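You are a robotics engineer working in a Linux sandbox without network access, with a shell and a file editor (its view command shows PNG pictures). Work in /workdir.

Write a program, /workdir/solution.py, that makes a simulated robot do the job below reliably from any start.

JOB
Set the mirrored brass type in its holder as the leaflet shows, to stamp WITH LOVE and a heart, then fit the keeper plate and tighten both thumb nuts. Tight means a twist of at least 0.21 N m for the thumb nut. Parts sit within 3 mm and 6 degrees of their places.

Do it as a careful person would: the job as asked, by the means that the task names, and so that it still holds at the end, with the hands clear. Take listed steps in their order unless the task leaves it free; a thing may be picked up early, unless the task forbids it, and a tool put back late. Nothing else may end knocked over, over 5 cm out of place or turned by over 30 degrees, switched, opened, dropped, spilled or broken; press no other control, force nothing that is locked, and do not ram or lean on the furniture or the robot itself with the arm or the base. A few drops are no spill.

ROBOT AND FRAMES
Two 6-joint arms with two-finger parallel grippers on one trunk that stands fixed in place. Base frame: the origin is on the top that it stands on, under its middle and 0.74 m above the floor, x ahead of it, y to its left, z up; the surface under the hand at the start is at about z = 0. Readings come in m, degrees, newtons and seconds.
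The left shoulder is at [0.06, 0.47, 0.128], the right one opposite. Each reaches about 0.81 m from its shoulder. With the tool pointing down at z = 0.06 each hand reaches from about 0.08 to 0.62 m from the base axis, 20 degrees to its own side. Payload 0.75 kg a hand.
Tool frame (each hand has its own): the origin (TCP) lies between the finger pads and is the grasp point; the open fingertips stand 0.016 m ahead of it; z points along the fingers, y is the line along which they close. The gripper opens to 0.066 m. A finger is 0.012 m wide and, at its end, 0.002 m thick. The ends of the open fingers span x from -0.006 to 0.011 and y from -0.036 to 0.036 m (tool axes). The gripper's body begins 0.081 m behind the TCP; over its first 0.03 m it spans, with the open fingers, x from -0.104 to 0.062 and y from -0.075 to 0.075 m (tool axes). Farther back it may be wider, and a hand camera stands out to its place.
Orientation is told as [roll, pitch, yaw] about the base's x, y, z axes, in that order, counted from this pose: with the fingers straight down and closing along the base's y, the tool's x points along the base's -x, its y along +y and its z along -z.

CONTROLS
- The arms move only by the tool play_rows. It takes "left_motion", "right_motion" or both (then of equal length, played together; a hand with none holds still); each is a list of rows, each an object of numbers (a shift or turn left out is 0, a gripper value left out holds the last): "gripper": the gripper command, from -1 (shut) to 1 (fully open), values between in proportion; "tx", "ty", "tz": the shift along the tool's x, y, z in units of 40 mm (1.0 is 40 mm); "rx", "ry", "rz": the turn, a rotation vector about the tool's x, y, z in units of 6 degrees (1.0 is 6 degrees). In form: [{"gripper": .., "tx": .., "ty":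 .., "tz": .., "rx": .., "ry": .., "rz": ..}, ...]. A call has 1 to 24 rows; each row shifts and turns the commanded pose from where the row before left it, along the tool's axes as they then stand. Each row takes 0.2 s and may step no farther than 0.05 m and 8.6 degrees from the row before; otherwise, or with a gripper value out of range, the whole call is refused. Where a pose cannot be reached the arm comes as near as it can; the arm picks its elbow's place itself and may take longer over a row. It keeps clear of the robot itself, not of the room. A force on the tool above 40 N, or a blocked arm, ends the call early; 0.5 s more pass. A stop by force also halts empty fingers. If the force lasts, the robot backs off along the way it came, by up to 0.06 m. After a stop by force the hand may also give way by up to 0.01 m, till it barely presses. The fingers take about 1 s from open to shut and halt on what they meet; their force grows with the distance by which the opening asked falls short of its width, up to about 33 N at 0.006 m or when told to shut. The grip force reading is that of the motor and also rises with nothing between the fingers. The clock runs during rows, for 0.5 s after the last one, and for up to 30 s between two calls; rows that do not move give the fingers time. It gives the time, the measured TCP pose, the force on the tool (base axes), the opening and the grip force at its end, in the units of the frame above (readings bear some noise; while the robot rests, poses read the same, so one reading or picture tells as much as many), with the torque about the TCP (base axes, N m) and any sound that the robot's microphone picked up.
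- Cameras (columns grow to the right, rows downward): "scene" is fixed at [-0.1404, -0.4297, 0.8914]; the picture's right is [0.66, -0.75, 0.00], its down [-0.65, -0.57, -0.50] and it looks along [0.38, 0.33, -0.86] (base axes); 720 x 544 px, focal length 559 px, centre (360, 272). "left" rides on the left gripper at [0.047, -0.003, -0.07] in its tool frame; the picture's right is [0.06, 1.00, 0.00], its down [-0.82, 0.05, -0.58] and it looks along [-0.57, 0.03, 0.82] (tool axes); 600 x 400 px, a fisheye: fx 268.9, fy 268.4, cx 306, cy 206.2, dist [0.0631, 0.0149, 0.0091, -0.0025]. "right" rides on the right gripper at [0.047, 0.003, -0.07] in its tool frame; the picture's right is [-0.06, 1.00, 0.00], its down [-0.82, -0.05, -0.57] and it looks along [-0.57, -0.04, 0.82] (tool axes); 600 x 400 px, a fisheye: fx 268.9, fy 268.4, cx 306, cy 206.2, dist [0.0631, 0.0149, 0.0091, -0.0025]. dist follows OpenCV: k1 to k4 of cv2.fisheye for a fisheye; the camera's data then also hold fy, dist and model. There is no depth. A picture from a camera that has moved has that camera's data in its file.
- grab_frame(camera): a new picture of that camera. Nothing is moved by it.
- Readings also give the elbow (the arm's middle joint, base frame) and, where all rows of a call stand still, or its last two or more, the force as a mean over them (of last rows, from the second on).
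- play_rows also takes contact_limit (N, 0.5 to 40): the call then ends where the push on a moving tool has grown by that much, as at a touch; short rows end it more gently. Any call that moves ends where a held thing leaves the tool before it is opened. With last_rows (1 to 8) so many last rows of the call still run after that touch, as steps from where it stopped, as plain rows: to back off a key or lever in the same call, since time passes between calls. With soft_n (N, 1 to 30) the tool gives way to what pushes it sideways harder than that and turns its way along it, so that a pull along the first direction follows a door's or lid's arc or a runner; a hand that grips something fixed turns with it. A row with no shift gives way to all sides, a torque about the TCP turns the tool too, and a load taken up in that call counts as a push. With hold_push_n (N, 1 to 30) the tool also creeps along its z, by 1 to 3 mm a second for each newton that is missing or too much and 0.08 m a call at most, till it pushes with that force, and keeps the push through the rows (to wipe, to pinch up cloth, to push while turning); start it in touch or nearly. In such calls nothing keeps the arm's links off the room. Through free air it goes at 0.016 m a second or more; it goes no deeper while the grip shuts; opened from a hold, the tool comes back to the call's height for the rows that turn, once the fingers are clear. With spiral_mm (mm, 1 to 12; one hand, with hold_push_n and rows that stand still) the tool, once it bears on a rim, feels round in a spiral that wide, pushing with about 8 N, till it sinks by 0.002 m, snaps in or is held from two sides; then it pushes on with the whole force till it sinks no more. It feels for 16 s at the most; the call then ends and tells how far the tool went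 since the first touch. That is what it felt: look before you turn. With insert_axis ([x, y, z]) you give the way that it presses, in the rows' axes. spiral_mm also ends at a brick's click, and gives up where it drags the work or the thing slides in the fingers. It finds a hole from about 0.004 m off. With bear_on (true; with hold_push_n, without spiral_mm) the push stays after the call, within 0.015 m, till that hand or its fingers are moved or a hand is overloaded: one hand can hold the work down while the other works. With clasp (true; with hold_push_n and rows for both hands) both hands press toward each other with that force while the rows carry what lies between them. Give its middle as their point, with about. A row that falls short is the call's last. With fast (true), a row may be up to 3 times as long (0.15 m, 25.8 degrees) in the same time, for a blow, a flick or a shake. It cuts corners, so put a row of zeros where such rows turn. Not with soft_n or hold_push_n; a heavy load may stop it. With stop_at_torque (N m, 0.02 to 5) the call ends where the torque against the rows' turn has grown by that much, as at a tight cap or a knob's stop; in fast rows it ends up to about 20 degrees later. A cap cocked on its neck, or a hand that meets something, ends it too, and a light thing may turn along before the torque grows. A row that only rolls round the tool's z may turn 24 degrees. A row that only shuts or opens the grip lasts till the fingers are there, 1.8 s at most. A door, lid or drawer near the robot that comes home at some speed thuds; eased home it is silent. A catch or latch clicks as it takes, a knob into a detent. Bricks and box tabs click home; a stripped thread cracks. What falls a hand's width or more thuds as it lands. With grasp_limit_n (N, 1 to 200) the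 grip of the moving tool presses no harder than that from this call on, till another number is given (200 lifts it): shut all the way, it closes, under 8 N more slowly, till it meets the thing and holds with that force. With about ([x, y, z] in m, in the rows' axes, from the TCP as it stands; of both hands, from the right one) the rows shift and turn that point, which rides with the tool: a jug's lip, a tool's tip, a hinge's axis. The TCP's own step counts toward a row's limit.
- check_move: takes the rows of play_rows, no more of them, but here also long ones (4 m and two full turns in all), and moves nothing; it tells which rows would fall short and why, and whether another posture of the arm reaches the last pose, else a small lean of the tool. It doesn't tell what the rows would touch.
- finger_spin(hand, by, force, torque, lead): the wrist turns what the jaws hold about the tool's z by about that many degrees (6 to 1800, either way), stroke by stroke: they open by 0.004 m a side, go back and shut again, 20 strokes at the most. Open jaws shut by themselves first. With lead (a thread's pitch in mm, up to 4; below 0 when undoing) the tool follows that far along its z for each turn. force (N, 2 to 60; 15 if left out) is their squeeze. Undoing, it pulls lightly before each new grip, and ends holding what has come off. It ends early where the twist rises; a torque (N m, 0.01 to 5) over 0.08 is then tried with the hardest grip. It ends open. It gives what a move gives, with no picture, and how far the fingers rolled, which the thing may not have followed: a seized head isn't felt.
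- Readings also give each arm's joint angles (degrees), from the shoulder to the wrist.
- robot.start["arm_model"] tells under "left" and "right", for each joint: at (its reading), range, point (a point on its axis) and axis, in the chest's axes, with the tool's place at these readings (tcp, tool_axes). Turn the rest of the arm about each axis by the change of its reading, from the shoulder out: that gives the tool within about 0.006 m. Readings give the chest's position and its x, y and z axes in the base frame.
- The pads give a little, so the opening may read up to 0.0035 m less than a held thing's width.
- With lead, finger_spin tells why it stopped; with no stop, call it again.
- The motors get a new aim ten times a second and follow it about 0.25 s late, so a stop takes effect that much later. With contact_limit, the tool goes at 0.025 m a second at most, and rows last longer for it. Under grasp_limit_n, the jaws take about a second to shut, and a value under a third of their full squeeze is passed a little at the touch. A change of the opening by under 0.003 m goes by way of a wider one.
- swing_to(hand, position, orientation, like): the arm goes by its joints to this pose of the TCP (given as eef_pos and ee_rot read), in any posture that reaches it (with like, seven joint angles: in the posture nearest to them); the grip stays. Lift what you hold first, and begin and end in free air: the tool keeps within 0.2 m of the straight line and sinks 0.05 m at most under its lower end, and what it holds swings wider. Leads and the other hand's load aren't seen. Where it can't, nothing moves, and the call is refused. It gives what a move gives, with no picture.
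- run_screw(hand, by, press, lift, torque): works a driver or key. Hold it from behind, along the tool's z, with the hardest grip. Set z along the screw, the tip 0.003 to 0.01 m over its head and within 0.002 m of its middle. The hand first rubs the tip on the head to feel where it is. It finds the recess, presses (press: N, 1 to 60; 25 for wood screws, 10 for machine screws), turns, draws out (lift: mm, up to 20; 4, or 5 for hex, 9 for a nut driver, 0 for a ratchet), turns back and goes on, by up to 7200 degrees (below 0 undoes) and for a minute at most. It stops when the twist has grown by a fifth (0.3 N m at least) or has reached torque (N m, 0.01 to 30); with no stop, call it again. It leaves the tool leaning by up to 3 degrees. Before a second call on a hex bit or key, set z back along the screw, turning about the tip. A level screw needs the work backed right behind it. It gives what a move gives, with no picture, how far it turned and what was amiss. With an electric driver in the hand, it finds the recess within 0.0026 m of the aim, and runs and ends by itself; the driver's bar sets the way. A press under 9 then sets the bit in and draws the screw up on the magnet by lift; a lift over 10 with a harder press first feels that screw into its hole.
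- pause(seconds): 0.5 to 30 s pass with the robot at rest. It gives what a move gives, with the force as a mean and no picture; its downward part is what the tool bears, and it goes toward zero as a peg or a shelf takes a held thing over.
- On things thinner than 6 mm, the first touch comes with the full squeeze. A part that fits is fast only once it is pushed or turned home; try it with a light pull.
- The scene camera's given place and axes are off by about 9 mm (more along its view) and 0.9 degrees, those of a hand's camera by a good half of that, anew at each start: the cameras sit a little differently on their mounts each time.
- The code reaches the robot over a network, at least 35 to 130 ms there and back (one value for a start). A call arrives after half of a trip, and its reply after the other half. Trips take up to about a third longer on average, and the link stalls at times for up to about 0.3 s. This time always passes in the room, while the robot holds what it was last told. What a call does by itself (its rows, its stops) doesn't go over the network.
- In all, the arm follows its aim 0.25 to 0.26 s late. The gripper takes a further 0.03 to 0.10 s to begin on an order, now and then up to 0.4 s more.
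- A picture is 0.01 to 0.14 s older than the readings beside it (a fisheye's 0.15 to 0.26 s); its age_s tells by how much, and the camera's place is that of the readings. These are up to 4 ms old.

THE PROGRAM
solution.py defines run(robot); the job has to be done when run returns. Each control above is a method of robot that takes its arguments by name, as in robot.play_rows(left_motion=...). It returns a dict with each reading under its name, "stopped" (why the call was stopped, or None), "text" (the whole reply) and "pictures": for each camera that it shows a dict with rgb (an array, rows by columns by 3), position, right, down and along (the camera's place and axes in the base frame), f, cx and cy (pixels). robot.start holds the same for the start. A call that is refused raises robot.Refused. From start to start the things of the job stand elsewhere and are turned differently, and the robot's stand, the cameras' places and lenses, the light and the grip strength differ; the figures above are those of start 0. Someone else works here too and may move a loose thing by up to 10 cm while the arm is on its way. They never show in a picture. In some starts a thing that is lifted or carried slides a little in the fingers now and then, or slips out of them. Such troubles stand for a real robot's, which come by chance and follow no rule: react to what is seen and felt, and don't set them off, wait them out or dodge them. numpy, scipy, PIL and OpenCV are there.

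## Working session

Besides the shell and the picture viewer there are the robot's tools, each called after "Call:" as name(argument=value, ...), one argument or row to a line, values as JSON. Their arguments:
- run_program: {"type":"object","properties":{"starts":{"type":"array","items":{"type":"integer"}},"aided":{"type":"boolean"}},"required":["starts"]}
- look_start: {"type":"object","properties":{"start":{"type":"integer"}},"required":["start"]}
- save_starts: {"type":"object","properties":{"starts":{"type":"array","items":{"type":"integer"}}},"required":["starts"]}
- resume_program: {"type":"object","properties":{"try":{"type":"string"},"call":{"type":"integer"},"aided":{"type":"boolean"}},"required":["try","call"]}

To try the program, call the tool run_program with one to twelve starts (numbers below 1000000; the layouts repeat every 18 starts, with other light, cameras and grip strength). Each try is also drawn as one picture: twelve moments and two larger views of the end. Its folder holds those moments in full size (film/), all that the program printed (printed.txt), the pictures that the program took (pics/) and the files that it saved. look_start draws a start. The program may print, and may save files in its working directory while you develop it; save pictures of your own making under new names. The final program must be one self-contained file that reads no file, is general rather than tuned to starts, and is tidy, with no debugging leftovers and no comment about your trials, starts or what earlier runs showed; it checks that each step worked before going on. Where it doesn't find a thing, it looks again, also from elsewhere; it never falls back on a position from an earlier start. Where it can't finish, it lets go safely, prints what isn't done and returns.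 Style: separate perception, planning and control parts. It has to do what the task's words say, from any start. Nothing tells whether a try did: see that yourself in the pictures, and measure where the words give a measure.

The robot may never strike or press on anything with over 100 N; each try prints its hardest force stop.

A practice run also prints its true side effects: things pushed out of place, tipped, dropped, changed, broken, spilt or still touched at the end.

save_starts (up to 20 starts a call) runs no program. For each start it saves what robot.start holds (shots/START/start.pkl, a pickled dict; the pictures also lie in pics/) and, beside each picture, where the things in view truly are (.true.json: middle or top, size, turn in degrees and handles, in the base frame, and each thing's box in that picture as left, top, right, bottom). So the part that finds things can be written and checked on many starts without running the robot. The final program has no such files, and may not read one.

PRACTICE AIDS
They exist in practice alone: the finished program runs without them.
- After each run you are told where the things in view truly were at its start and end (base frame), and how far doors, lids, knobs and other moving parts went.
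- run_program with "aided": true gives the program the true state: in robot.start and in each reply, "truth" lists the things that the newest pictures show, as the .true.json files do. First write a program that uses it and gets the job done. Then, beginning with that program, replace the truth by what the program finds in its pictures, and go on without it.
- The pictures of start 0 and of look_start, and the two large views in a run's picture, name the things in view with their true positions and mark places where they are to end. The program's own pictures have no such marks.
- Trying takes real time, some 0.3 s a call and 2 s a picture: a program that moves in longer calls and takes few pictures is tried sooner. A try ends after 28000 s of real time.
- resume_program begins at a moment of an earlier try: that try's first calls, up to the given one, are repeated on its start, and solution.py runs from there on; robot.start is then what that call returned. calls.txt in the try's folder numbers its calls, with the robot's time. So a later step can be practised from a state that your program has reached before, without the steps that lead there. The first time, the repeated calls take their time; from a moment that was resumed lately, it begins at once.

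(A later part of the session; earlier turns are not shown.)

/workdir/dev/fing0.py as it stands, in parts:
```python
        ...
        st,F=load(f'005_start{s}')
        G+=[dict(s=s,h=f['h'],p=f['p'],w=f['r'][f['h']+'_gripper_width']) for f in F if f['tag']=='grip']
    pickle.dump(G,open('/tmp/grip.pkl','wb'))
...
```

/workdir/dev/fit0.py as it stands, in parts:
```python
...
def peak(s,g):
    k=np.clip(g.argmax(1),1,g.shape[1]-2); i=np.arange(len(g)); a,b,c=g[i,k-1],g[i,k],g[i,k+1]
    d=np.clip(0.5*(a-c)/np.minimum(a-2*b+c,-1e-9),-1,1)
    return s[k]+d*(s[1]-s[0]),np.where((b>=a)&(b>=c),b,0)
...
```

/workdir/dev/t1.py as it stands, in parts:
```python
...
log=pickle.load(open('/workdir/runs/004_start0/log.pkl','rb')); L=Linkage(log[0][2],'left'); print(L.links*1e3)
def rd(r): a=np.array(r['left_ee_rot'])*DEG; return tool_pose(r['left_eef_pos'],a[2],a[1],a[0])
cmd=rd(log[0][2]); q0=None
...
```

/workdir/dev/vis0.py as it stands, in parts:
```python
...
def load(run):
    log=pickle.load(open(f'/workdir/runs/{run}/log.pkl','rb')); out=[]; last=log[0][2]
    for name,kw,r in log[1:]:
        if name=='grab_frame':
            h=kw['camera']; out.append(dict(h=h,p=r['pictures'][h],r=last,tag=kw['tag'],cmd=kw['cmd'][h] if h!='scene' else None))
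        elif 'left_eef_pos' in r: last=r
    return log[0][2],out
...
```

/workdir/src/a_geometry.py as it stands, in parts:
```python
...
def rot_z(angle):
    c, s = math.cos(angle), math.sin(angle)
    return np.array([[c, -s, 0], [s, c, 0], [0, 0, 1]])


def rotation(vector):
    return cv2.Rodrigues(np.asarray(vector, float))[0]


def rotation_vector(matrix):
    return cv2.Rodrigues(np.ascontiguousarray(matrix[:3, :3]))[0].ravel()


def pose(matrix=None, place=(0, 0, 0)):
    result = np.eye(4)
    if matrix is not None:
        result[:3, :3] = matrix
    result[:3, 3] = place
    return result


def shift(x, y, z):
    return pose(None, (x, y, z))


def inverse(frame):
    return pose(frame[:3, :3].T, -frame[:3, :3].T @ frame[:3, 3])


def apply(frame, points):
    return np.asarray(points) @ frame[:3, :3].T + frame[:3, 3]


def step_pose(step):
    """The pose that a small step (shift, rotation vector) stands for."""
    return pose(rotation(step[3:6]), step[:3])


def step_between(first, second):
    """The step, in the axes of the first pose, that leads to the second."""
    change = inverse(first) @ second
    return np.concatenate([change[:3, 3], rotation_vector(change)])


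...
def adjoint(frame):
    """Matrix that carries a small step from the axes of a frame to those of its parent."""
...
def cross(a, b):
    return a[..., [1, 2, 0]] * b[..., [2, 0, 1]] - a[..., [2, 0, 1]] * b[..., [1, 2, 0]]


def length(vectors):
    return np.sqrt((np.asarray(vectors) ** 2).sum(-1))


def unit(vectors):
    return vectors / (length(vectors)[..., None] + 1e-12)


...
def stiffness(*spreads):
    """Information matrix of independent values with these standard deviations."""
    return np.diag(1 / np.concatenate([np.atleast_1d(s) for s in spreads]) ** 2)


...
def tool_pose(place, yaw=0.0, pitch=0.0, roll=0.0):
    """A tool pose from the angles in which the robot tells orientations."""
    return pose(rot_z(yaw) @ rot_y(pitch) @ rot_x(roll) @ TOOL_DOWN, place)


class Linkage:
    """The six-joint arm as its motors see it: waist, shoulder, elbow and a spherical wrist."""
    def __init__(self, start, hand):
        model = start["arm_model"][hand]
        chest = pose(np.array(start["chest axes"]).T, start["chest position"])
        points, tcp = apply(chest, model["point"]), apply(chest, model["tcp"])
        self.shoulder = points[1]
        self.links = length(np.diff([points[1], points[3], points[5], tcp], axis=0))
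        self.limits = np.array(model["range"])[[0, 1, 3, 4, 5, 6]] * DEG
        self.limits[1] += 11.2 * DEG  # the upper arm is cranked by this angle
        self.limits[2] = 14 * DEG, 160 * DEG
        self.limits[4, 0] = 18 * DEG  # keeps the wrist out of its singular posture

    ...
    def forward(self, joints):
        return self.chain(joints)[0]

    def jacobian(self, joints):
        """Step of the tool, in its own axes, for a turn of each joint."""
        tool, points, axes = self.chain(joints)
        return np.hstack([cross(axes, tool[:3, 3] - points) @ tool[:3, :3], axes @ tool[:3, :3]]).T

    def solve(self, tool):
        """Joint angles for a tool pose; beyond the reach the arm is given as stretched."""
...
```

```bash
cd /workdir/src; cat > b_models.py <<'E'


# ======================================================================================
# Models of the things
# ======================================================================================

def box(half_x, half_y, bottom, top, x=0.0, y=0.0):
    """Lower and upper corner of a box whose measures are given in millimetres."""
    return np.array([[x - half_x, y - half_y, bottom], [x + half_x, y + half_y, top]]) * MM


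def frame_boxes(half_x, half_y, inner_x, inner_y, bottom, top):
    """Four boxes round a rectangular opening."""
    sides = [box((half_x - inner_x) / 2, half_y, bottom, top, x=s * (half_x + inner_x) / 2)
             for s in (-1, 1)]
    ends = [box(inner_x, (half_y - inner_y) / 2, bottom, top, y=s * (half_y + inner_y) / 2)
            for s in (-1, 1)]
    return sides + ends


def warmth(colours):
    """High on wood and brass, low on steel and on the black keeper."""
    return (colours[..., 0] - colours[..., 2]) / (colours.sum(-1) + 30)


def redness(colours):
    """High on wood, low on the green mats."""
    return (colours[..., 0] - colours[..., 1]) / (colours.sum(-1) + 30)


class Shape:
    """A thing made of boxes, with points along its edges.

    The cue is a measure of colour that rises where a ray leaves the thing's outline.
    """

    def __init__(self, boxes, spacing, cue=None):
        self.boxes, self.cue = np.array(boxes), cue
        points, tangents = [], []
        for corners in self.boxes:
            for axis, first, second in itertools.product(range(3), (0, 1), (0, 1)):
                size = corners[1, axis] - corners[0, axis]
                count = round(size / spacing)
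                share = np.empty((count, 3))
                share[:, axis] = (np.arange(count) + 0.5) / max(count, 1)
                share[:, (axis + 1) % 3], share[:, (axis + 2) % 3] = first, second
                points.append(corners[0] + share * (corners[1] - corners[0]))
                tangents.append(np.tile(np.eye(3)[axis], (count, 1)))
        self.points, self.tangents = np.vstack(points), np.vstack(tangents)

    def cast(self, origin, rays):
        """Distance at which each ray meets the thing (inf if never) and the axis of that face."""
        spans = (self.boxes - origin) / (rays[:, None, None] + 1e-12)
        entries = np.minimum(spans[:, :, 0], spans[:, :, 1])
        enter, leave = entries.max(-1), np.maximum(spans[:, :, 0], spans[:, :, 1]).min(-1)
        enter = np.where((enter < leave) & (enter > 0), enter, np.inf)
        index, first = np.arange(len(rays)), enter.argmin(1)
        return enter[index, first], entries[index, first].argmax(-1)

    def outline(self, picture, where):
        """The edges to be seen: points, pixels, outward normals and which are on the outline."""
        view = inverse(picture.camera) @ where
        eye = inverse(view)[:3, 3]
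        pixels = picture.lens.project(apply(view, self.points))
        along = picture.lens.project(apply(view, self.points + 1e-4 * self.tangents)) - pixels
        keep = np.flatnonzero(picture.shows(pixels) & (length(along) > 0.02))
        offsets = self.points[keep] - eye
        keep = keep[self.cast(eye, unit(offsets))[0] > length(offsets) - 2e-4]
        pixels, normals = pixels[keep], unit(along[keep])[:, ::-1] * [-1, 1]
        (far_a, face_a), (far_b, face_b) = (
            self.cast(eye, picture.lens.rays(pixels + s * normals) @ view[:3, :3]) for s in (1, -1))
        hit_a, hit_b = np.isfinite(far_a), np.isfinite(far_b)
        normals[hit_a & ~hit_b] *= -1
        jump = np.abs(np.where(hit_a, far_a, 0) - np.where(hit_b, far_b, 0)) > 4 * MM
        edge = (hit_a ^ hit_b) | (hit_a & hit_b & ((face_a != face_b) | jump))
        return self.points[keep][edge], pixels[edge], normals[edge], (hit_a ^ hit_b)[edge]


# The board, the keeper and the holder have their length along y and their underside at z = 0.
BOARD = box(120, 310, 0, 8)
MATS = Shape([box(82.5, 67.5, 8.29, 8.3, x=-22.5, y=s * 232.5) for s in (-1, 1)], 8 * MM, redness)
MATS.points, MATS.tangents = (a[MATS.points[:, 2] > 8.295 * MM] for a in (MATS.points, MATS.tangents))
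KEEPER = Shape(frame_boxes(21, 128, 9, 73, 0, 5), 8 * MM, warmth)
KEEPER_REST = shift(20 * MM, 0, 20 * MM)  # where the keeper lies on the board
HOLDER = Shape([box(28, 135, 0, 14)] + frame_boxes(22, 128, 11.2, 73, 14, 22), 8 * MM, warmth)
SLOT_FLOOR, RAIL_TOP, STUD_TOP, STUD_OFFSET = 14 * MM, 22 * MM, 38 * MM, 112 * MM

# Straight edges of a finger in the tool frame; y counts outward from the finger's tip.
FINGER_EDGES = np.array([[(-20.4, 5.6, -40), (0, 0, 16)], [(0, 0, 16), (9.8, 0, 16)],
                         [(9.8, 1.9, 16), (17, 17.5, -20)]]) * MM
FINGER_COVER = np.array([(-35, 9, -80), (-1, -1, 17), (11, -1, 17), (11, 3, 17), (19, 19, -18),
                         (25, 22, -22), (25, 45, -25), (20, 70, -60)]) * MM
E
cat > c_vision.py <<'E'


# ======================================================================================
# Perception: pictures and edges
# ======================================================================================

class Lens:
    """A fisheye lens."""

    def __init__(self, data):
        self.focal = np.array([data["f"], data["fy"]])
        self.centre = np.array([data["cx"], data["cy"]])
        self.dist = data["dist"]
        self.angles = np.linspace(0, 1.5, 600)
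        self.radii = self.bend(self.angles)

    def bend(self, angle):
        square, (k1, k2, k3, k4) = angle * angle, self.dist
        return angle * (1 + square * (k1 + square * (k2 + square * (k3 + square * k4))))

    def project(self, points):
        radius = np.hypot(points[..., 0], points[..., 1]) + 1e-12
        scale = self.bend(np.minimum(np.arctan2(radius, points[..., 2]), 1.5)) / radius
        return self.centre + self.focal * points[..., :2] * scale[..., None]

    def rays(self, pixels):
        flat = (pixels - self.centre) / self.focal
        radius = length(flat)[..., None] + 1e-12
        angle = np.interp(radius, self.radii, self.angles)
        return np.concatenate([flat * np.sin(angle) / radius, np.cos(angle)], -1)


class Picture:
    """A hand camera's picture, with the state of the arm in which it was taken."""

    def __init__(self, rgb, eye, joints, opening):
        self.rgb, self.eye, self.lens = np.ascontiguousarray(rgb), eye, eye.lens
        self.joints, self.opening = joints, opening
        self.camera = eye.camera(joints)
        self.clear = np.ones(rgb.shape[:2], np.uint8)

    def cover_fingers(self):
        """Marks what the fingers and the rim of the lens hide."""
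        self.clear[:] = 0
        cv2.circle(self.clear, tuple(int(v) for v in self.lens.centre), 312, 1, -1)
        self.clear[:4] = self.clear[-4:] = self.clear[:, :4] = self.clear[:, -4:] = 0
        share = np.linspace(0, 1, 5)[:, None, None]
        rim = (FINGER_COVER[:-1] * (1 - share) + FINGER_COVER[1:] * share).swapaxes(0, 1)
        for side in (-1, 1):
            points = (rim.reshape(-1, 3) + [0, self.opening / 2, 0]) * [1, side, 1]
            pixels = self.lens.project(apply(inverse(self.eye.mount), points))
            corner = [[self.lens.centre[0] + side * 600, 600], [pixels[0, 0], 600]]
            cv2.fillPoly(self.clear, [np.round(np.vstack([pixels, corner])).astype(np.int32)], 0)

    def project(self, points):
        return self.lens.project((points - self.camera[:3, 3]) @ self.camera[:3, :3])

    def rays(self, pixels):
        return self.lens.rays(pixels) @ self.camera[:3, :3].T

    def shows(self, pixels):
        height, width = self.clear.shape
        return self.clear[np.clip(pixels[..., 1] + 0.5, 0, height - 1).astype(int),
                          np.clip(pixels[..., 0] + 0.5, 0, width - 1).astype(int)] > 0

    def sample(self, pixels):
        """Colours at a two-dimensional array of pixels."""
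        return cv2.remap(self.rgb, pixels.astype(np.float32), None, cv2.INTER_LINEAR,
                         borderMode=cv2.BORDER_REPLICATE).astype(np.float32)


def peaks(steps, values):
    """Place and height of the highest inner peak of each row; the height is 0 without a peak."""
    rows, best = np.arange(len(values)), values[:, 1:-1].argmax(1) + 1
    before, top, after = (values[rows, best + k] for k in (-1, 0, 1))
    fine = np.clip(0.5 * (before - after) / np.minimum(before - 2 * top + after, -1e-9), -1, 1)
    return (steps[best] + fine * (steps[1] - steps[0]),
            np.where((top >= before) & (top >= after), top, 0))


def seek_edges(picture, pixels, normals, reach, cue):
    """Looks along each normal for an edge: its offset in pixels and whether one was found."""
    steps = np.arange(-reach - 1.5, reach + 1.6, 0.5)
    lines = pixels[:, None] + steps[:, None] * normals[:, None]
    along = 1.2 * normals[:, None, ::-1] * [1, -1]
    colours = (picture.sample(lines - along) + picture.sample(lines)
               + picture.sample(lines + along)) / 3
    change, steps = length(colours[:, 4:] - colours[:, :-4]), steps[2:-2]
    if cue is None:
        offsets, strength = peaks(steps, change)
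        return offsets, strength > 12
    value = cue(colours)
    rough, rise = peaks(steps, (value[:, 4:] - value[:, :-4]) * (1 - 0.3 * (steps / reach) ** 2))
    offsets, strength = peaks(steps, change * (np.abs(steps - rough[:, None]) < 1.6))
    return np.where(strength > 0, offsets, rough), rise > 0.025


class Marks:
    """Edge points of a thing, each with the plane through the camera in which it was seen."""

    def __init__(self, picture, points, pixels, normals, reach, cue, weight=1.0):
        self.picture, self.sought = picture, len(points)
        self.points, self.planes, self.weight = points, points, weight
        if len(points):
            offsets, found = seek_edges(picture, pixels, normals, reach, cue)
            pixels = pixels + offsets[:, None] * normals
            found &= picture.shows(pixels)
            pixels, along = pixels[found], normals[found, ::-1] * [1, -1]
            self.points = points[found]
            self.planes = unit(cross(picture.lens.rays(pixels), picture.lens.rays(pixels + along)))

    def errors(self, where):
        """Misses in pixels, and how they change with a step of the thing in its own axes."""
        view = inverse(self.picture.camera) @ where
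        seen = apply(view, self.points)
        planes = self.planes * (self.picture.lens.focal[0] / length(seen))[:, None]
        own = planes @ view[:3, :3]
        return (planes * seen).sum(1), np.hstack([own, cross(self.points, own)])

    def equations(self, where, scale):
        """Robustly weighted normal equations for a step of the thing."""
        errors, slopes = self.errors(where)
        weighted = slopes.T * (self.weight / (1 + (errors / scale) ** 2) ** 2 / scale ** 2)
        return weighted @ slopes, weighted @ errors

    def hits(self, where, within=1.0):
        return int((np.abs(self.errors(where)[0]) < within).sum())


def mark_shape(picture, shape, where, reach):
    """Seeks the outline of a shape, and its inner edges too once the pose is nearly right."""
    points, pixels, normals, outer = shape.outline(picture, where)
    marks = [Marks(picture, points[outer], pixels[outer], normals[outer], reach, shape.cue)]
    if reach <= 3 and not outer.all():
        marks.append(Marks(picture, points[~outer], pixels[~outer], normals[~outer], 2.5, None, 0.5))
    return marks


def fit_edges(mark, where, reaches, trust):
    """Moves a thing onto its edges; gives its pose and the share of the edge points that fit.

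    mark(pose, reach) gives the Marks; trust is the information matrix of the first pose.
    """
    first, marks = where, []
    for reach in reaches:
        marks = mark(where, reach)
        for _ in range(4):
            matrix, vector = trust.copy(), trust @ step_between(first, where)
            for group in marks:
                more = group.equations(where, max(reach / 4, 0.6))
                matrix, vector = matrix + more[0], vector + more[1]
            where = where @ step_pose(-np.linalg.solve(matrix, vector))
    return where, sum(m.hits(where) for m in marks) / max(sum(m.sought for m in marks), 20)


def fit_shape(pictures, shape, where, reaches, trust):
    return fit_edges(lambda now, reach: [m for p in pictures for m in mark_shape(p, shape, now, reach)],
                     where, reaches, trust)


def ground_grid(x_range, y_range, height, cell):
    xs, ys = (np.arange(*span, cell, dtype=np.float32) for span in (x_range, y_range))
    return np.stack(np.broadcast_arrays(xs[:, None], ys[None], np.float32(height)), -1)


# ======================================================================================
# Perception: where the hands truly are
# ======================================================================================

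class Eye:
    """The true pose of a hand and of its camera as a function of the joint readings.

    The unknowns are a step of the arm's foot, an offset of each joint, a step of the tool
    on the wrist and the camera's mount on the tool.
    """

    TRUST = stiffness([3 * MM] * 3, [0.7 * DEG] * 3, [3 * DEG] * 6, [1.5 * MM] * 3, [0.3 * DEG] * 3)

    def __init__(self, linkage, data, tool):
        self.linkage, self.lens = linkage, Lens(data)
        axes = np.array([data["right"], data["down"], data["along"]]).T
        self.mount = inverse(tool) @ pose(rotation(rotation_vector(axes)), data["position"])
        self.foot = pose(None, linkage.shoulder)
        self.set(np.zeros(18))

    def set(self, values):
        self.values, self.offsets = values, values[6:12]
        self.base = self.foot @ step_pose(values[:6]) @ inverse(self.foot)
        self.flange = step_pose(values[12:])

    def tool(self, joints):
        return self.base @ self.linkage.forward(joints + self.offsets) @ self.flange

    def camera(self, joints):
        return self.tool(joints) @ self.mount

    def joints(self, tool):
        """The joint readings at which the tool truly has this pose."""
        return self.linkage.solve(inverse(self.base) @ tool @ inverse(self.flange)) - self.offsets

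    def slopes(self, joints):
        """Step of the camera, in its own axes, for a change of each unknown."""
        to_camera = adjoint(inverse(self.mount))
        return np.hstack([adjoint(inverse(self.camera(joints)) @ self.foot),
                          to_camera @ self.linkage.jacobian(joints + self.offsets), to_camera])

    def fit_mount(self, pictures):
        """Finds the camera's place on the tool from the outline of the fingers."""
        def mark(tool, reach):
            marks = []
            for picture, side in itertools.product(pictures, (-1, 1)):
                edges = (FINGER_EDGES + [0, picture.opening / 2, 0]) * [1, side, 1]
                shares = np.linspace(0.1, 0.88, 10), np.linspace(0.25, 0.75, 4), np.linspace(0.1, 0.88, 10)
                points, ahead = (np.vstack([a + (s[:, None] + more) * (b - a) for (a, b), s in zip(edges, shares)])
                                 for more in (0, 0.01))
                pixels = picture.project(apply(tool, points))
                normals = unit(picture.project(apply(tool, ahead)) - pixels)[:, ::-1] * [side, -side]
                marks.append(Marks(picture, points, pixels, normals, reach,
                                   lambda colours: 0.1 * np.log(colours.mean(-1) + 30)))
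            return marks

        for picture in pictures:
            picture.camera = np.eye(4)
        tool, share = fit_edges(mark, inverse(self.mount), (36, 24, 12, 5, 3),
                                stiffness([5 * MM] * 3, [0.3 * DEG] * 3))
        self.mount = inverse(tool)
        return share
E
cd /workdir/dev; cat > env.py <<'E'
import glob,pickle,json,sys,time,os
for _f in sorted(glob.glob('/workdir/src/[a-y]_*.py')): exec(compile(open(_f).read(),_f,'exec'))
np.set_printoptions(linewidth=220,precision=2,suppress=True)
def rd(r,h): a=np.array(r[h+'_ee_rot'])*DEG; return tool_pose(r[h+'_eef_pos'],a[2],a[1],a[0])
def save(f,a): cv2.imwrite(f,a[...,::-1] if a.ndim==3 else a)
def grid(ims,cols):
    ims=list(ims)
    while len(ims)%cols: ims.append(np.zeros_like(ims[0]))
    return np.vstack([np.hstack(ims[i:i+cols]) for i in range(0,len(ims),cols)])
def dots(a,uv,sc=1,col=(255,0,0),r=1):
    for u in np.reshape(uv,(-1,2)): cv2.circle(a,tuple(np.round(((u+.5)*sc-.5)*8).astype(int)),int(8*r),col,-1,cv2.LINE_AA,3)
def short(n): return n.replace('letter ','').replace(' type block','').replace('steel type ','').replace('black ','').replace('thumb ','').replace(' plate','')
def truth(s):
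    d={}
    for f in glob.glob(f'/workdir/shots/{s%18}/pics/*.true.json'):
        for t in json.load(open(f))['things']:
            k=short(t['name']); d[k+str(t['centre'][1]) if k in('nut','type') or k[:4]=='type' else k]=t
    return d
def load5(s):
    log=pickle.load(open(f'/workdir/runs/005_start{s}/log.pkl','rb')); st=log[0][2]; last=st
    eyes={h:Eye(Linkage(st,h),st['pictures'][h],rd(st,h)) for h in('left','right')}; P={h:[] for h in eyes}
    for name,kw,r in log[1:]:
        if name=='grab_frame':
            h=kw['camera']; P[h].append(Picture(r['pictures'][h]['rgb'],eyes[h],eyes[h].linkage.solve(rd(last,h)),last[h+'_gripper_width']))
        elif 'left_eef_pos' in r: last=r
    return eyes,P
E
cat > t2.py <<'E'
from env import *
ims=[]
for s in (3,6,8,11):
    eyes,P=load5(s)
    for h in eyes:
        m0=eyes[h].mount.copy(); out=[]
        for sel in ([0],[0,1,2],[0,1,-4],[0,1,-4,-3]):
            eyes[h].mount=m0.copy(); t=time.time()
            for p in P[h]: p.clear[:]=1
            sh=eyes[h].fit_mount([P[h][i] for i in sel]); out.append(f'{sh:.2f} {(eyes[h].mount[:3,3]-m0[:3,3])*1e3}')
        print(s,h,*out,round(time.time()-t,2))
        if s in(8,11) and h=='left':
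            for p in P[h][-4:-2]+P[h][-1:]:
                p.cover_fingers(); a=p.rgb.copy(); a[p.clear==0,0]+=60; ims.append(a[::-1,::-1])
save('/tmp/a.png',grid(ims,3))
E
python3 t2.py
```

```text
3 left 1.00 [1.06 2.75 3.16] 0.92 [1.04 2.96 3.23] 1.00 [1.05 3.09 3.19] 0.98 [1.08 3.2  3.18] 0.05
3 right 0.96 [-1.16 -3.22 -3.87] 0.90 [-1.15 -2.98 -3.89] 0.94 [-1.19 -3.06 -3.78] 0.96 [-1.19 -2.97 -3.78] 0.04
6 left 1.00 [-9.02 -0.12  3.49] 0.91 [-9.1  -0.2   3.43] 0.96 [-9.12 -0.16  3.44] 0.96 [-9.14 -0.17  3.44] 0.05
6 right 0.98 [-1.07 -3.84  6.48] 0.87 [-1.03 -3.78  6.49] 0.99 [-1.06 -3.83  6.51] 0.99 [-1.08 -3.85  6.53] 0.04
8 left 0.98 [-7.91  0.56  9.7 ] 0.91 [-7.94  0.52  9.75] 0.94 [-7.94  0.58  9.69] 0.92 [-7.97  0.6   9.68] 0.04
8 right 0.96 [ 1.04 -4.85 -0.39] 0.83 [ 0.95 -4.82 -0.52] 0.94 [ 0.91 -4.85 -0.43] 0.95 [ 0.86 -4.96 -0.41] 0.04
11 left 0.94 [ 8.   -1.21 -6.05] 0.93 [ 8.04 -1.84 -5.99] 0.97 [ 8.07 -1.68 -6.05] 0.95 [ 8.06 -1.7  -6.09] 0.04
11 right 0.98 [4.54 3.67 1.59] 0.86 [4.55 3.79 1.56] 0.99 [4.52 3.73 1.6 ] 0.98 [4.51 3.71 1.59] 0.04
```

View /tmp/a.png

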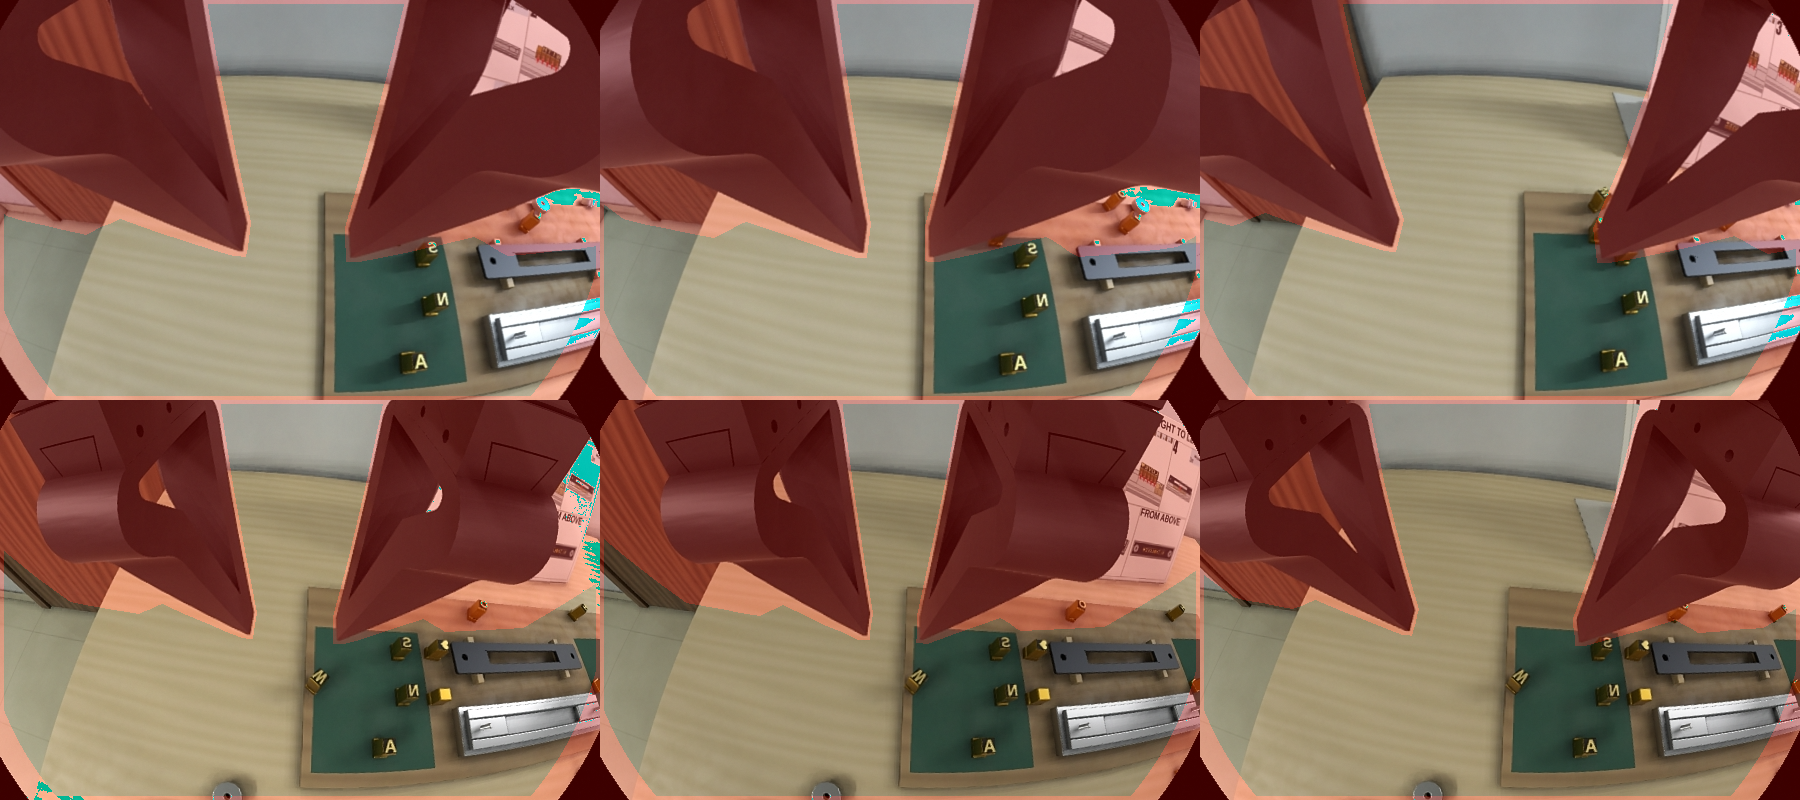

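```bash
cd /workdir/src; sed -i 's/(25, 22, -22), (25, 45, -25), (20, 70, -60)/(22, 21, -27), (22, 45, -31), (15, 70, -65)/' b_models.py; sed -i 's/centre), 312, 1/centre), 325, 1/' c_vision.py
cat > d_calibrate.py <<'E'


def footprint(boxes, yaw, cell, half, grow=0.0):
    """Top view of boxes as a 0/1 picture whose rows run along x, centred on the origin."""
    rows, columns = (round(h / cell) for h in half)
    canvas = np.zeros((2 * rows + 1, 2 * columns + 1), np.float32)
    for low, high in boxes:
        low, high = low[:2] - grow, high[:2] + grow
        corners = np.array([low, (low[0], high[1]), high, (high[0], low[1])]) @ rot_z(yaw)[:2, :2].T
        corners = (corners / cell + [rows, columns])[:, ::-1]
        cv2.fillConvexPoly(canvas, np.round(corners * 16).astype(np.int32), 1.0, shift=4)
    return canvas


def match_footprint(votes, grid, boxes, yaws, half, band):
    """Best planar pose of a footprint on a map that is positive on the thing, negative off it."""
    cell, best = float(grid[1, 0, 0] - grid[0, 0, 0]), (-np.inf, None)
    for yaw in yaws:
        inner = footprint(boxes, yaw, cell, half)
        template = 2 * inner - footprint(boxes, yaw, cell, half, band)
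        scores = cv2.matchTemplate(votes, template / np.abs(template).sum(), cv2.TM_CCORR)
        row, column = np.unravel_index(scores.argmax(), scores.shape)
        if scores[row, column] > best[0]:
            x, y, _ = grid[row + inner.shape[0] // 2, column + inner.shape[1] // 2]
            best = float(scores[row, column]), pose(rot_z(yaw), (x, y, 0))
    return best


def vote_map(pictures, grid, judge):
    """Mean of a judgement of colours, from -1 to 1, over the pictures that show each grid point."""
    total, count = 0, 0
    for picture in pictures:
        pixels = picture.project(grid)
        shown = picture.shows(pixels)
        total, count = total + judge(picture.sample(pixels)) * shown, count + shown
    return (total / np.maximum(count, 1)).astype(np.float32)


def green_vote(colours):
    return np.clip((-0.07 - redness(colours)) / 0.02, -1, 1)


def grey_vote(colours):
    return np.minimum(np.clip((0.05 - warmth(colours)) / 0.02, -1, 1), -green_vote(colours))


def mark_mats(picture):
    """Finds the mats in a picture whose camera pose is still rough: their pose and Marks."""
    grid = ground_grid((0.0, 0.5), (-0.5, 0.5), 8 * MM, 5 * MM)
    _, board = match_footprint(vote_map([picture], grid, green_vote), grid, MATS.boxes,
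                               np.arange(-6, 7, 3) * DEG, (0.15, 0.34), 20 * MM)
    board, share = fit_shape([picture], MATS, board, (24, 12, 5),
                             stiffness([20 * MM] * 3, [3 * DEG] * 3))
    marks = mark_shape(picture, MATS, board, 3)[0]
    return (board, marks) if share > 0.6 and marks.hits(board) >= 40 else None


def find_bar(pictures, shape, board, height, skip=None):
    """Finds the holder or the keeper, both long and grey, anywhere in front of the leaflet."""
    x, y, _ = board[:3, 3]
    grid = ground_grid((x - 0.36, x + 0.27), (y - 0.36, y + 0.36), height + 8 * MM, 4 * MM)
    votes = vote_map(pictures, grid, grey_vote)
    votes[(grid[..., 0] > x + 0.14) & (votes > 0)] = 0
    if skip is not None:
        votes[(np.abs(apply(inverse(skip), grid)[..., :2]) < HOLDER.boxes[0, 1, :2]).all(-1)] = -0.5
    score, where = match_footprint(votes, grid, shape.boxes, np.arange(-60, 61, 3) * DEG,
                                   (0.14, 0.15), 8 * MM)
    where[2, 3] = height
    where, share = fit_shape(pictures, shape, where, (14, 8, 4),
                             stiffness([8 * MM] * 3, [2 * DEG, 5 * DEG, 3 * DEG]))
    return where if score > 0.3 and share > 0.4 else None


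def adjust(eyes, poses, sightings, scales):
    """Fits the arms' unknowns and the poses of the things to all edges at once.

    poses maps names to poses, with "board" first; sightings are pairs of a name and Marks.
    Each picture may also stray a little from the arm's model.
    """
    pictures = list({id(m.picture): m.picture for _, m in sightings}.values())
    keys = [id(e) for e in eyes] + list(poses) + [id(p) for p in pictures]
    sizes = [18] * len(eyes) + [6] * (len(poses) + len(pictures))
    slot = {k: np.arange(end - size, end) for k, size, end in zip(keys, sizes, np.cumsum(sizes))}
    trust = np.zeros(sum(sizes))
    values = np.zeros(sum(sizes))
    for eye in eyes:
        trust[slot[id(eye)]], values[slot[id(eye)]] = np.diag(Eye.TRUST), eye.values
    for picture in pictures:
        trust[slot[id(picture)]] = np.diag(stiffness([0.2 * MM] * 3, [0.04 * DEG] * 3))
    loose = np.diag(stiffness([0.1] * 3, [1.0] * 3)).copy()
    for name in poses:
        trust[slot[name]] = loose
    trust[slot["board"][2:5]] = 1e12  # the board lies flat on the table
    first = dict(poses)
    for scale in scales:
        matrix, vector = np.diag(trust), trust * values
        slopes = {}
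        for picture in pictures:
            picture.camera = picture.eye.camera(picture.joints) @ step_pose(values[slot[id(picture)]])
            slopes[id(picture)] = np.hstack([picture.eye.slopes(picture.joints), np.eye(6)])
        for name, marks in sightings:
            picture = marks.picture
            local, pull = marks.equations(poses[name], scale)
            chain = np.hstack([np.eye(6), -adjoint(inverse(poses[name]) @ picture.camera)
                               @ slopes[id(picture)]])
            index = np.concatenate([slot[name], slot[id(picture.eye)], slot[id(picture)]])
            matrix[np.ix_(index, index)] += 0.2 * chain.T @ local @ chain
            vector[index] += 0.2 * chain.T @ pull
        values -= np.linalg.solve(matrix, vector)
        for eye in eyes:
            eye.set(values[slot[id(eye)]].copy())
        for name in poses:
            poses[name] = first[name] @ step_pose(values[slot[name]])
    for picture in pictures:
        picture.camera = picture.eye.camera(picture.joints) @ step_pose(values[slot[id(picture)]])


def calibrate(eyes, pictures):
    """Calibrates both arms on the mats, the holder and the keeper; gives their poses, or None."""
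    for eye in eyes:
        own = [p for p in pictures if p.eye is eye]
        if eye.fit_mount(own[:3]) < 0.6 and eye.fit_mount(own[3:6]) < 0.6:
            return None
    for picture in pictures:
        picture.cover_fingers()
        picture.camera = picture.eye.camera(picture.joints)
    found = [f for f in map(mark_mats, pictures) if f]
    if any(sum(m.picture.eye is eye for _, m in found) < 3 for eye in eyes):
        return None
    poses = {"board": shift(*np.median([b[:2, 3] for b, _ in found], 0), 0)}
    adjust(eyes, poses, [("board", m) for _, m in found], (100, 50, 20, 8, 3, 1.5, 1))
    for picture in pictures:
        picture.camera = picture.eye.camera(picture.joints)
    clearest = [m.picture for _, m in found]
    poses["holder"] = find_bar(clearest, HOLDER, poses["board"], 8 * MM)
    if poses["holder"] is None:
        return None
    poses["keeper"] = find_bar(clearest, KEEPER, poses["board"], 20 * MM, poses["holder"])
    if poses["keeper"] is None:
        return None
    shapes = {"board": MATS, "holder": HOLDER, "keeper": KEEPER}
    for reach in (8, 4, 3):
        sightings = [(name, marks) for picture in pictures for name, shape in shapes.items()
                     for marks in mark_shape(picture, shape, poses[name], reach)]
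        adjust(eyes, poses, sightings, [max(reach / 4, 0.6)] * 3)
    return poses
E
cd /workdir/dev; cat > t3.py <<'E'
from env import *
for s in (3,5,6,7,8,9,10,11):
    eyes,P=load5(s); pics=P['left'][:-4]+P['right'][:-4]; t=time.time()
    ps=calibrate(list(eyes.values()),pics)
    if ps is None: print(s,'fail'); continue
    print(s,round(time.time()-t,1),*[f'{k} {v[:3,3]*1e3} {rotation_vector(v)/DEG}' for k,v in ps.items()])
    for h,e in eyes.items():
        sl=np.array([step_between(e.camera(p.joints),p.camera) for p in P[h][:-4]])
        print('   ',h,e.values[:3]*1e3,e.values[3:6]/DEG,e.values[6:12]/DEG,e.values[12:15]*1e3,e.values[15:]/DEG,'slack',sl.std(0)*[1e3,1e3,1e3,57,57,57])
    pickle.dump((eyes,P,ps),open(f'/tmp/cal{s}.pkl','wb'))
E
python3 t3.py | tr -s ' '
```

```text
3 3.7 board [273.54 9.46 -0. ] [ 0. -0. -0.41] holder [205.52 10. 7.05] [ 0.01 -1.68 -0.51] keeper [293.6 9.37 19.9 ] [-0.08 0.47 -0.42]
 left [-0.33 0.28 1.21] [ 0.24 -0.26 -0.26] [-0.53 0.05 0.42 1.2 -2.61 1.58] [-1.53 0.17 0.06] [ 0.4 -0.09 0.02] slack [0.03 0.04 0.04 0.01 0. 0.01]
 right [ 0.33 -0.26 1.74] [-0.1 0.34 -0.04] [-0.71 -0.53 0.54 1.01 -0.66 -1.08] [-1.36 0.14 -0.38] [-0.04 -0.04 -0.01] slack [0.05 0.05 0.03 0.01 0.01 0.01]
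5 3.7 board [321.22 55.02 -0. ] [ 0. -0. -1.] holder [253.09 56.41 6.94] [ 0.04 0.24 -1.05] keeper [341.4 54.88 20.11] [-0.08 1.12 -1.05]
 left [-0.17 0.52 -0.02] [ 0.19 0.5 -0.09] [-1.24 -0.38 -0.34 0.41 -2.15 -0.26] [-1.37 0.18 -0.12] [ 0.09 0.01 -0. ] slack [0.04 0.04 0.03 0.01 0.01 0.01]
 right [ 0.17 -0.49 1.13] [-0.24 -0.21 -0.05] [-1.17 0.09 0.3 0.61 2. 0.7 ] [-1.41 0.09 -0.25] [-0.06 -0.09 0.01] slack [0.06 0.06 0.03 0.01 0.01 0.01]
6 3.6 board [274.3 -37.24 -0. ] [-0. -0. -0.36] holder [205.94 -36.68 7.15] [-0.09 -0.43 -0.37] keeper [294.41 -37.5 19.75] [-0.09 0.25 -0.36]
 left [-0.18 -2.17 1.68] [ 0.53 -0.16 -0.1 ] [-2.09 0.06 0.26 6.25 -2.71 0.53] [-1.38 0.16 0.01] [0.18 0.04 0.01] slack [0.05 0.05 0.03 0.01 0.01 0.01]
 right [0.19 2.16 0.53] [ 0.02 0.07 -0.06] [-0.85 -0.28 0.34 1.75 -0.88 3.03] [-1.52 0.04 0.12] [-0.07 -0.12 0.03] slack [0.04 0.05 0.03 0.01 0.01 0.01]
7 4.0 board [320.62 56.73 -0. ] [ 0. -0. -0.6] holder [252.44 57.59 7.26] [ 0.07 0.44 -0.6 ] keeper [340.76 56.63 20.16] [-0.01 1.98 -0.58]
 left [-0.06 -0.03 0.41] [ 0.31 -0.24 -0.04] [-0.61 0.05 0. -0.02 -1.45 -8.01] [-1.44 0.19 0.14] [-0. -0.08 -0.08] slack [0.03 0.05 0.03 0.01 0.01 0.01]
 right [0.08 0.04 0.89] [-0.19 0.23 -0.02] [-0.21 0.09 -0.37 -1.1 1.96 -0.5 ] [-1.11 0.05 -0.8 ] [-0.11 -0.17 -0.01] slack [0.04 0.04 0.02 0.01 0.01 0.01]
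8 3.8 board [321.89 55.48 -0. ] [ 0. -0. -0.51] holder [253.86 56.27 6.79] [ 0.14 -0.08 -0.48] keeper [342.13 55.61 20.07] [-0.11 1.8 -0.52]
 left [-0.1 -0.79 -0.61] [ 0.07 0.3 -0.09] [-0.54 -0.09 -0.53 0.12 -1.06 0.42] [-1.53 0.15 0.23] [0.2 0. 0. ] slack [0.04 0.04 0.03 0.01 0.01 0.01]
 right [0.13 0.8 0.62] [-0.4 0.23 -0.01] [ 0.41 -0.14 -0.18 -3.05 1.21 -0.88] [-1.3 0.02 -0.26] [-0.25 -0.03 -0.01] slack [0.05 0.04 0.02 0.01 0.01 0.01]
9 3.8 board [265.79 59.91 -0. ] [ 0. 0. -0.03] holder [197.49 60.06 7.04] [ 0.05 -0.01 -0.04] keeper [285.93 60.01 19.79] [-0.12 0.55 -0.02]
 left [-0.13 1.68 0.04] [-0.02 -0.22 -0.04] [ 0.79 0.02 0.09 -2.32 1.11 -0.81] [-1.42 0.23 0.1 ] [ 0.26 -0.12 -0.01] slack [0.05 0.04 0.04 0.01 0.01 0.01]
 right [ 0.12 -1.68 0.83] [-0.23 -0.1 -0.07] [-0.24 -0.06 0.26 1.09 1.05 0.78] [-1.42 0.1 -0.52] [-0.22 -0.12 0.01] slack [0.05 0.05 0.04 0.01 0.01 0.01]
10 3.5 board [218.26 61.46 -0. ] [-0. -0. 0.25] holder [149.82 61.22 7.61] [ 0.02 -0.81 0.23] keeper [238.22 61.65 20.05] [-0.1 -0.11 0.26]
 left [0.14 0.11 0.61] [ 0.06 -0.21 0.09] [ 0.47 -0.12 0.47 -0.6 0.38 3.02] [-1.18 -0.02 -0.65] [ 0.19 -0.04 0.03] slack [0.05 0.02 0.03 0. 0.01 0.01]
 right [-0.15 -0.11 -0.02] [-0.23 0.26 0.05] [-0.14 -0.23 -0.37 1.01 0.35 -3.19] [-1.44 -0. -0.03] [-0.14 -0.25 -0.03] slack [0.04 0.05 0.02 0.01 0.01 0. ]
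11 3.8 board [320.95 57.82 -0. ] [ 0. -0. 0.09] holder [253. 57.85 7.27] [ 0.04 -0.26 0.11] keeper [341.15 58.04 20.07] [-0.02 1.9 0.1 ]
 left [0.08 1.06 0.04] [-0.13 -0.15 0.02] [ 1.08 0.14 0.03 -3.48 -0.21 1.78] [-1.6 0.13 -0.05] [ 0.01 -0.15 0.02] slack [0.04 0.05 0.03 0.01 0.01 0.01]
 right [-0.08 -1.06 0.95] [-0.18 0.27 0.05] [ 0.63 -0.14 -0.09 -1.93 -0.46 -3.69] [-1.45 0.1 -0.03] [-0.09 -0.17 -0.04] slack [0.04 0.04 0.02 0.01 0.01 0.01]
```

```bash
cd /workdir/src; python3 - <<'E'
s=open('b_models.py').read()
s=s.replace("""[(-20.4, 5.6, -40), (0, 0, 16)], [(0, 0, 16), (9.8, 0, 16)],
                         [(9.8, 1.9, 16), (17, 17.5, -20)]""","""[(-21.8, 5.6, -40), (-1.4, 0, 16)], [(-1.4, 0, 16), (8.4, 0, 16)],
                         [(8.4, 1.9, 16), (15.6, 17.5, -20)]""")
s=s.replace("""(-35, 9, -80), (-1, -1, 17), (11, -1, 17), (11, 3, 17), (19, 19, -18),
                         (22, 21, -27), (22, 45, -31), (15, 70, -65)""","""(-37, 9, -80), (-2.4, -1, 17), (9.5, -1, 17), (9.5, 3, 17), (18, 19, -18),
                         (21, 21, -27), (21, 45, -31), (14, 70, -65)""")
open('b_models.py','w').write(s)
E
cd ../dev; cat > t4.py <<'E'
from env import *
def section(P,W,us,zs,stations,axis):
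    acc=0;cnt=0
    for p in P:
        g=cv2.GaussianBlur(p.rgb.astype(np.float32),(0,0),0.5); mag=np.sqrt((cv2.Sobel(g,-1,1,0,ksize=1)**2+cv2.Sobel(g,-1,0,1,ksize=1)**2).sum(2))
        for t in stations:
            X=np.stack(np.broadcast_arrays(*((us[None],t,zs[:,None]) if axis==0 else (t,us[None],zs[:,None]))),-1); Xw=apply(W,X)
            d=length(Xw.mean((0,1))-p.camera[:3,3])
            if d>0.26: continue
            uv=p.project(Xw).astype(np.float32); ok=p.shows(uv)
            acc=acc+np.sqrt(cv2.remap(mag,uv,None,cv2.INTER_LINEAR))*ok; cnt=cnt+ok
    return acc,cnt
A=[0]*8
for s in (3,5,6,7,8,9,10,11):
    eyes,P,ps=pickle.load(open(f'/tmp/cal{s}.pkl','rb')); pics=P['left'][:-4]+P['right'][:-4]; H=ps['board']@shift(-.068,0,.008); K=ps['board']@shift(.02,0,.008)
    zs=np.arange(.044,-.006,-.0002)
    for i,(W,us,st,ax) in enumerate(((H,np.arange(-.035,.035,.0002),np.arange(-.05,.051,.025),0),(K,np.arange(-.035,.035,.0002),np.arange(-.05,.051,.025),0),(H,np.arange(.07,.14,.0002),[-.007,.007],1),(K,np.arange(.07,.14,.0002),[-.006,.006],1))):
        a,c=section(pics,W,us,zs,st,ax); A[2*i]=A[2*i]+a; A[2*i+1]=A[2*i+1]+c
ims=[]
for i in range(4):
    a=A[2*i]/np.maximum(A[2*i+1],1); a=a-0.7*cv2.GaussianBlur(a,(0,0),10); a=np.clip((a-np.percentile(a,20))/(a.max()-np.percentile(a,20)),0,1)
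    im=cv2.resize(cv2.applyColorMap((a*255).astype(np.uint8),cv2.COLORMAP_INFERNO),None,fx=2,fy=2)[:500,:700]
    mx=(a==cv2.dilate(a,np.ones((9,9))))&(a>.45); print(i,[(round(float((-35 if i<2 else 70)+c*.2),1),round(float(44-r*.2),1),round(float(a[r,c]),2)) for r,c in zip(*np.nonzero(mx))])
    ims.append(im)
cv2.imwrite('/tmp/a.png',grid(ims,2))
E
time python3 t4.py
```

```text
0 [(-22.2, 21.8, 0.95), (21.8, 21.8, 0.8), (11.8, 21.4, 1.0), (-12.0, 21.2, 0.97), (10.2, 15.2, 0.49), (-10.4, 14.2, 0.47), (-28.0, 13.2, 0.85), (27.4, 12.6, 0.86)]
1 [(-20.8, 16.8, 0.62), (21.2, 16.6, 1.0), (-8.8, 16.4, 0.63), (9.4, 16.4, 0.64), (-21.2, 13.2, 0.47), (9.6, 11.8, 0.54), (-26.0, 0.6, 0.51)]
2 [(73.6, 22.8, 0.95), (128.2, 22.2, 1.0), (73.2, 21.2, 0.92), (135.0, 13.4, 0.75)]
3 [(128.0, 17.0, 1.0), (72.8, 16.8, 0.78)]
real	0m57.695s
user	0m56.751s
sys	0m1.036s
```

View /tmp/a.png

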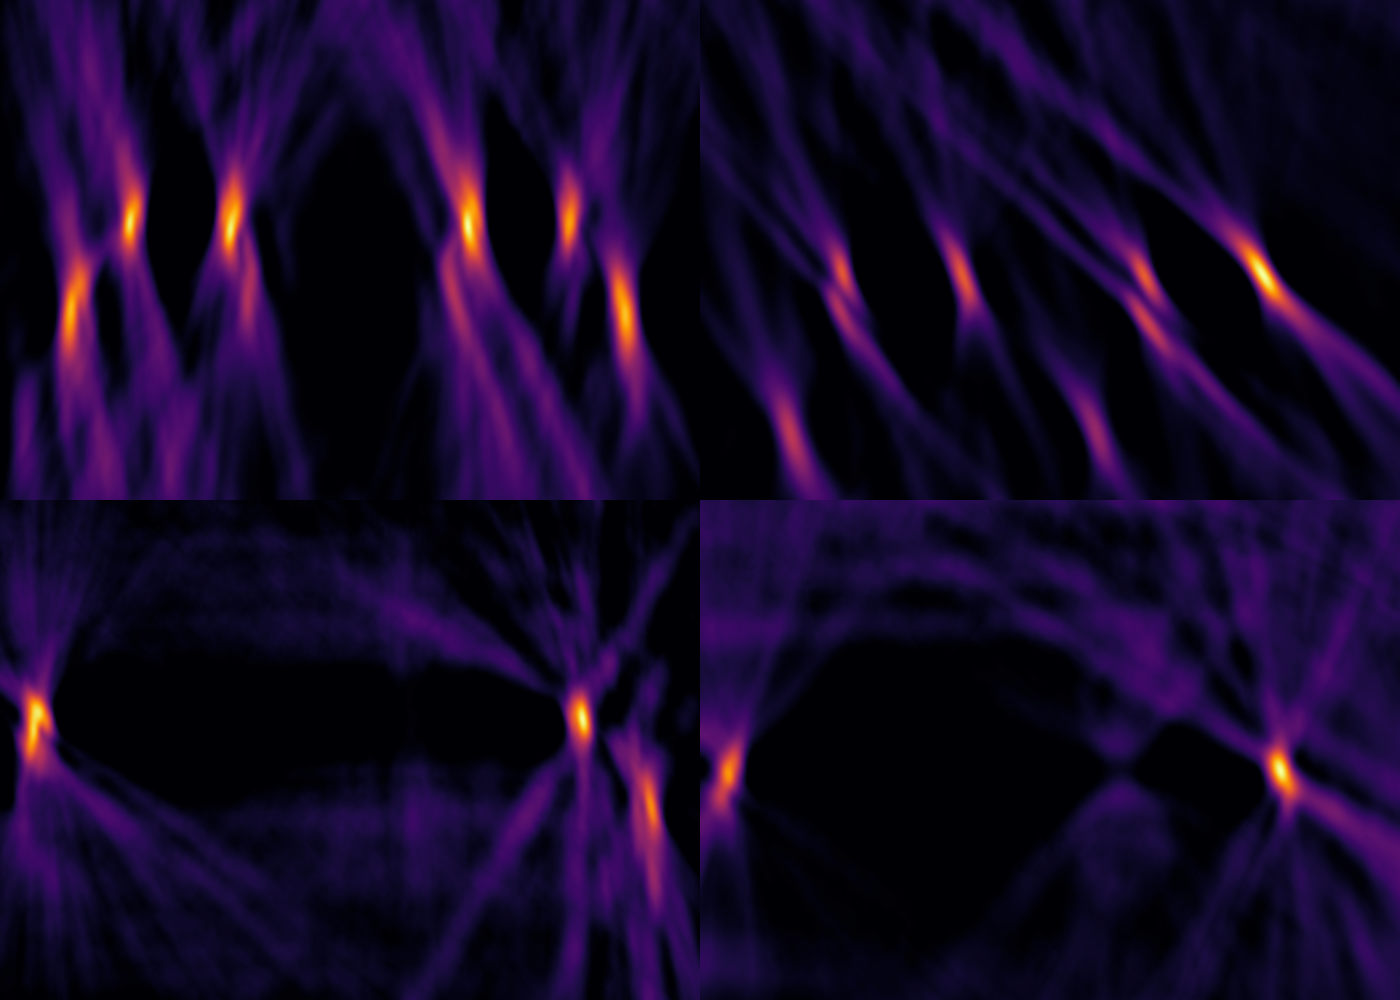

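```bash
cd /workdir; python3 - <<'E'
import cv2,numpy as np
def crop(f,x,y,w,h,s):
    a=cv2.imread(f)[::-1,::-1]; return cv2.resize(a[y:y+h,x:x+w],None,fx=s,fy=s,interpolation=cv2.INTER_CUBIC)
d='runs/003_start0/pics/'
a=crop(d+'022_left.png',220,80,150,130,6); b=crop(d+'018_left.png',190,200,180,156,5)
cv2.imwrite('/tmp/a.png',np.hstack([a,b]))
E
```

```text
(no output)
```

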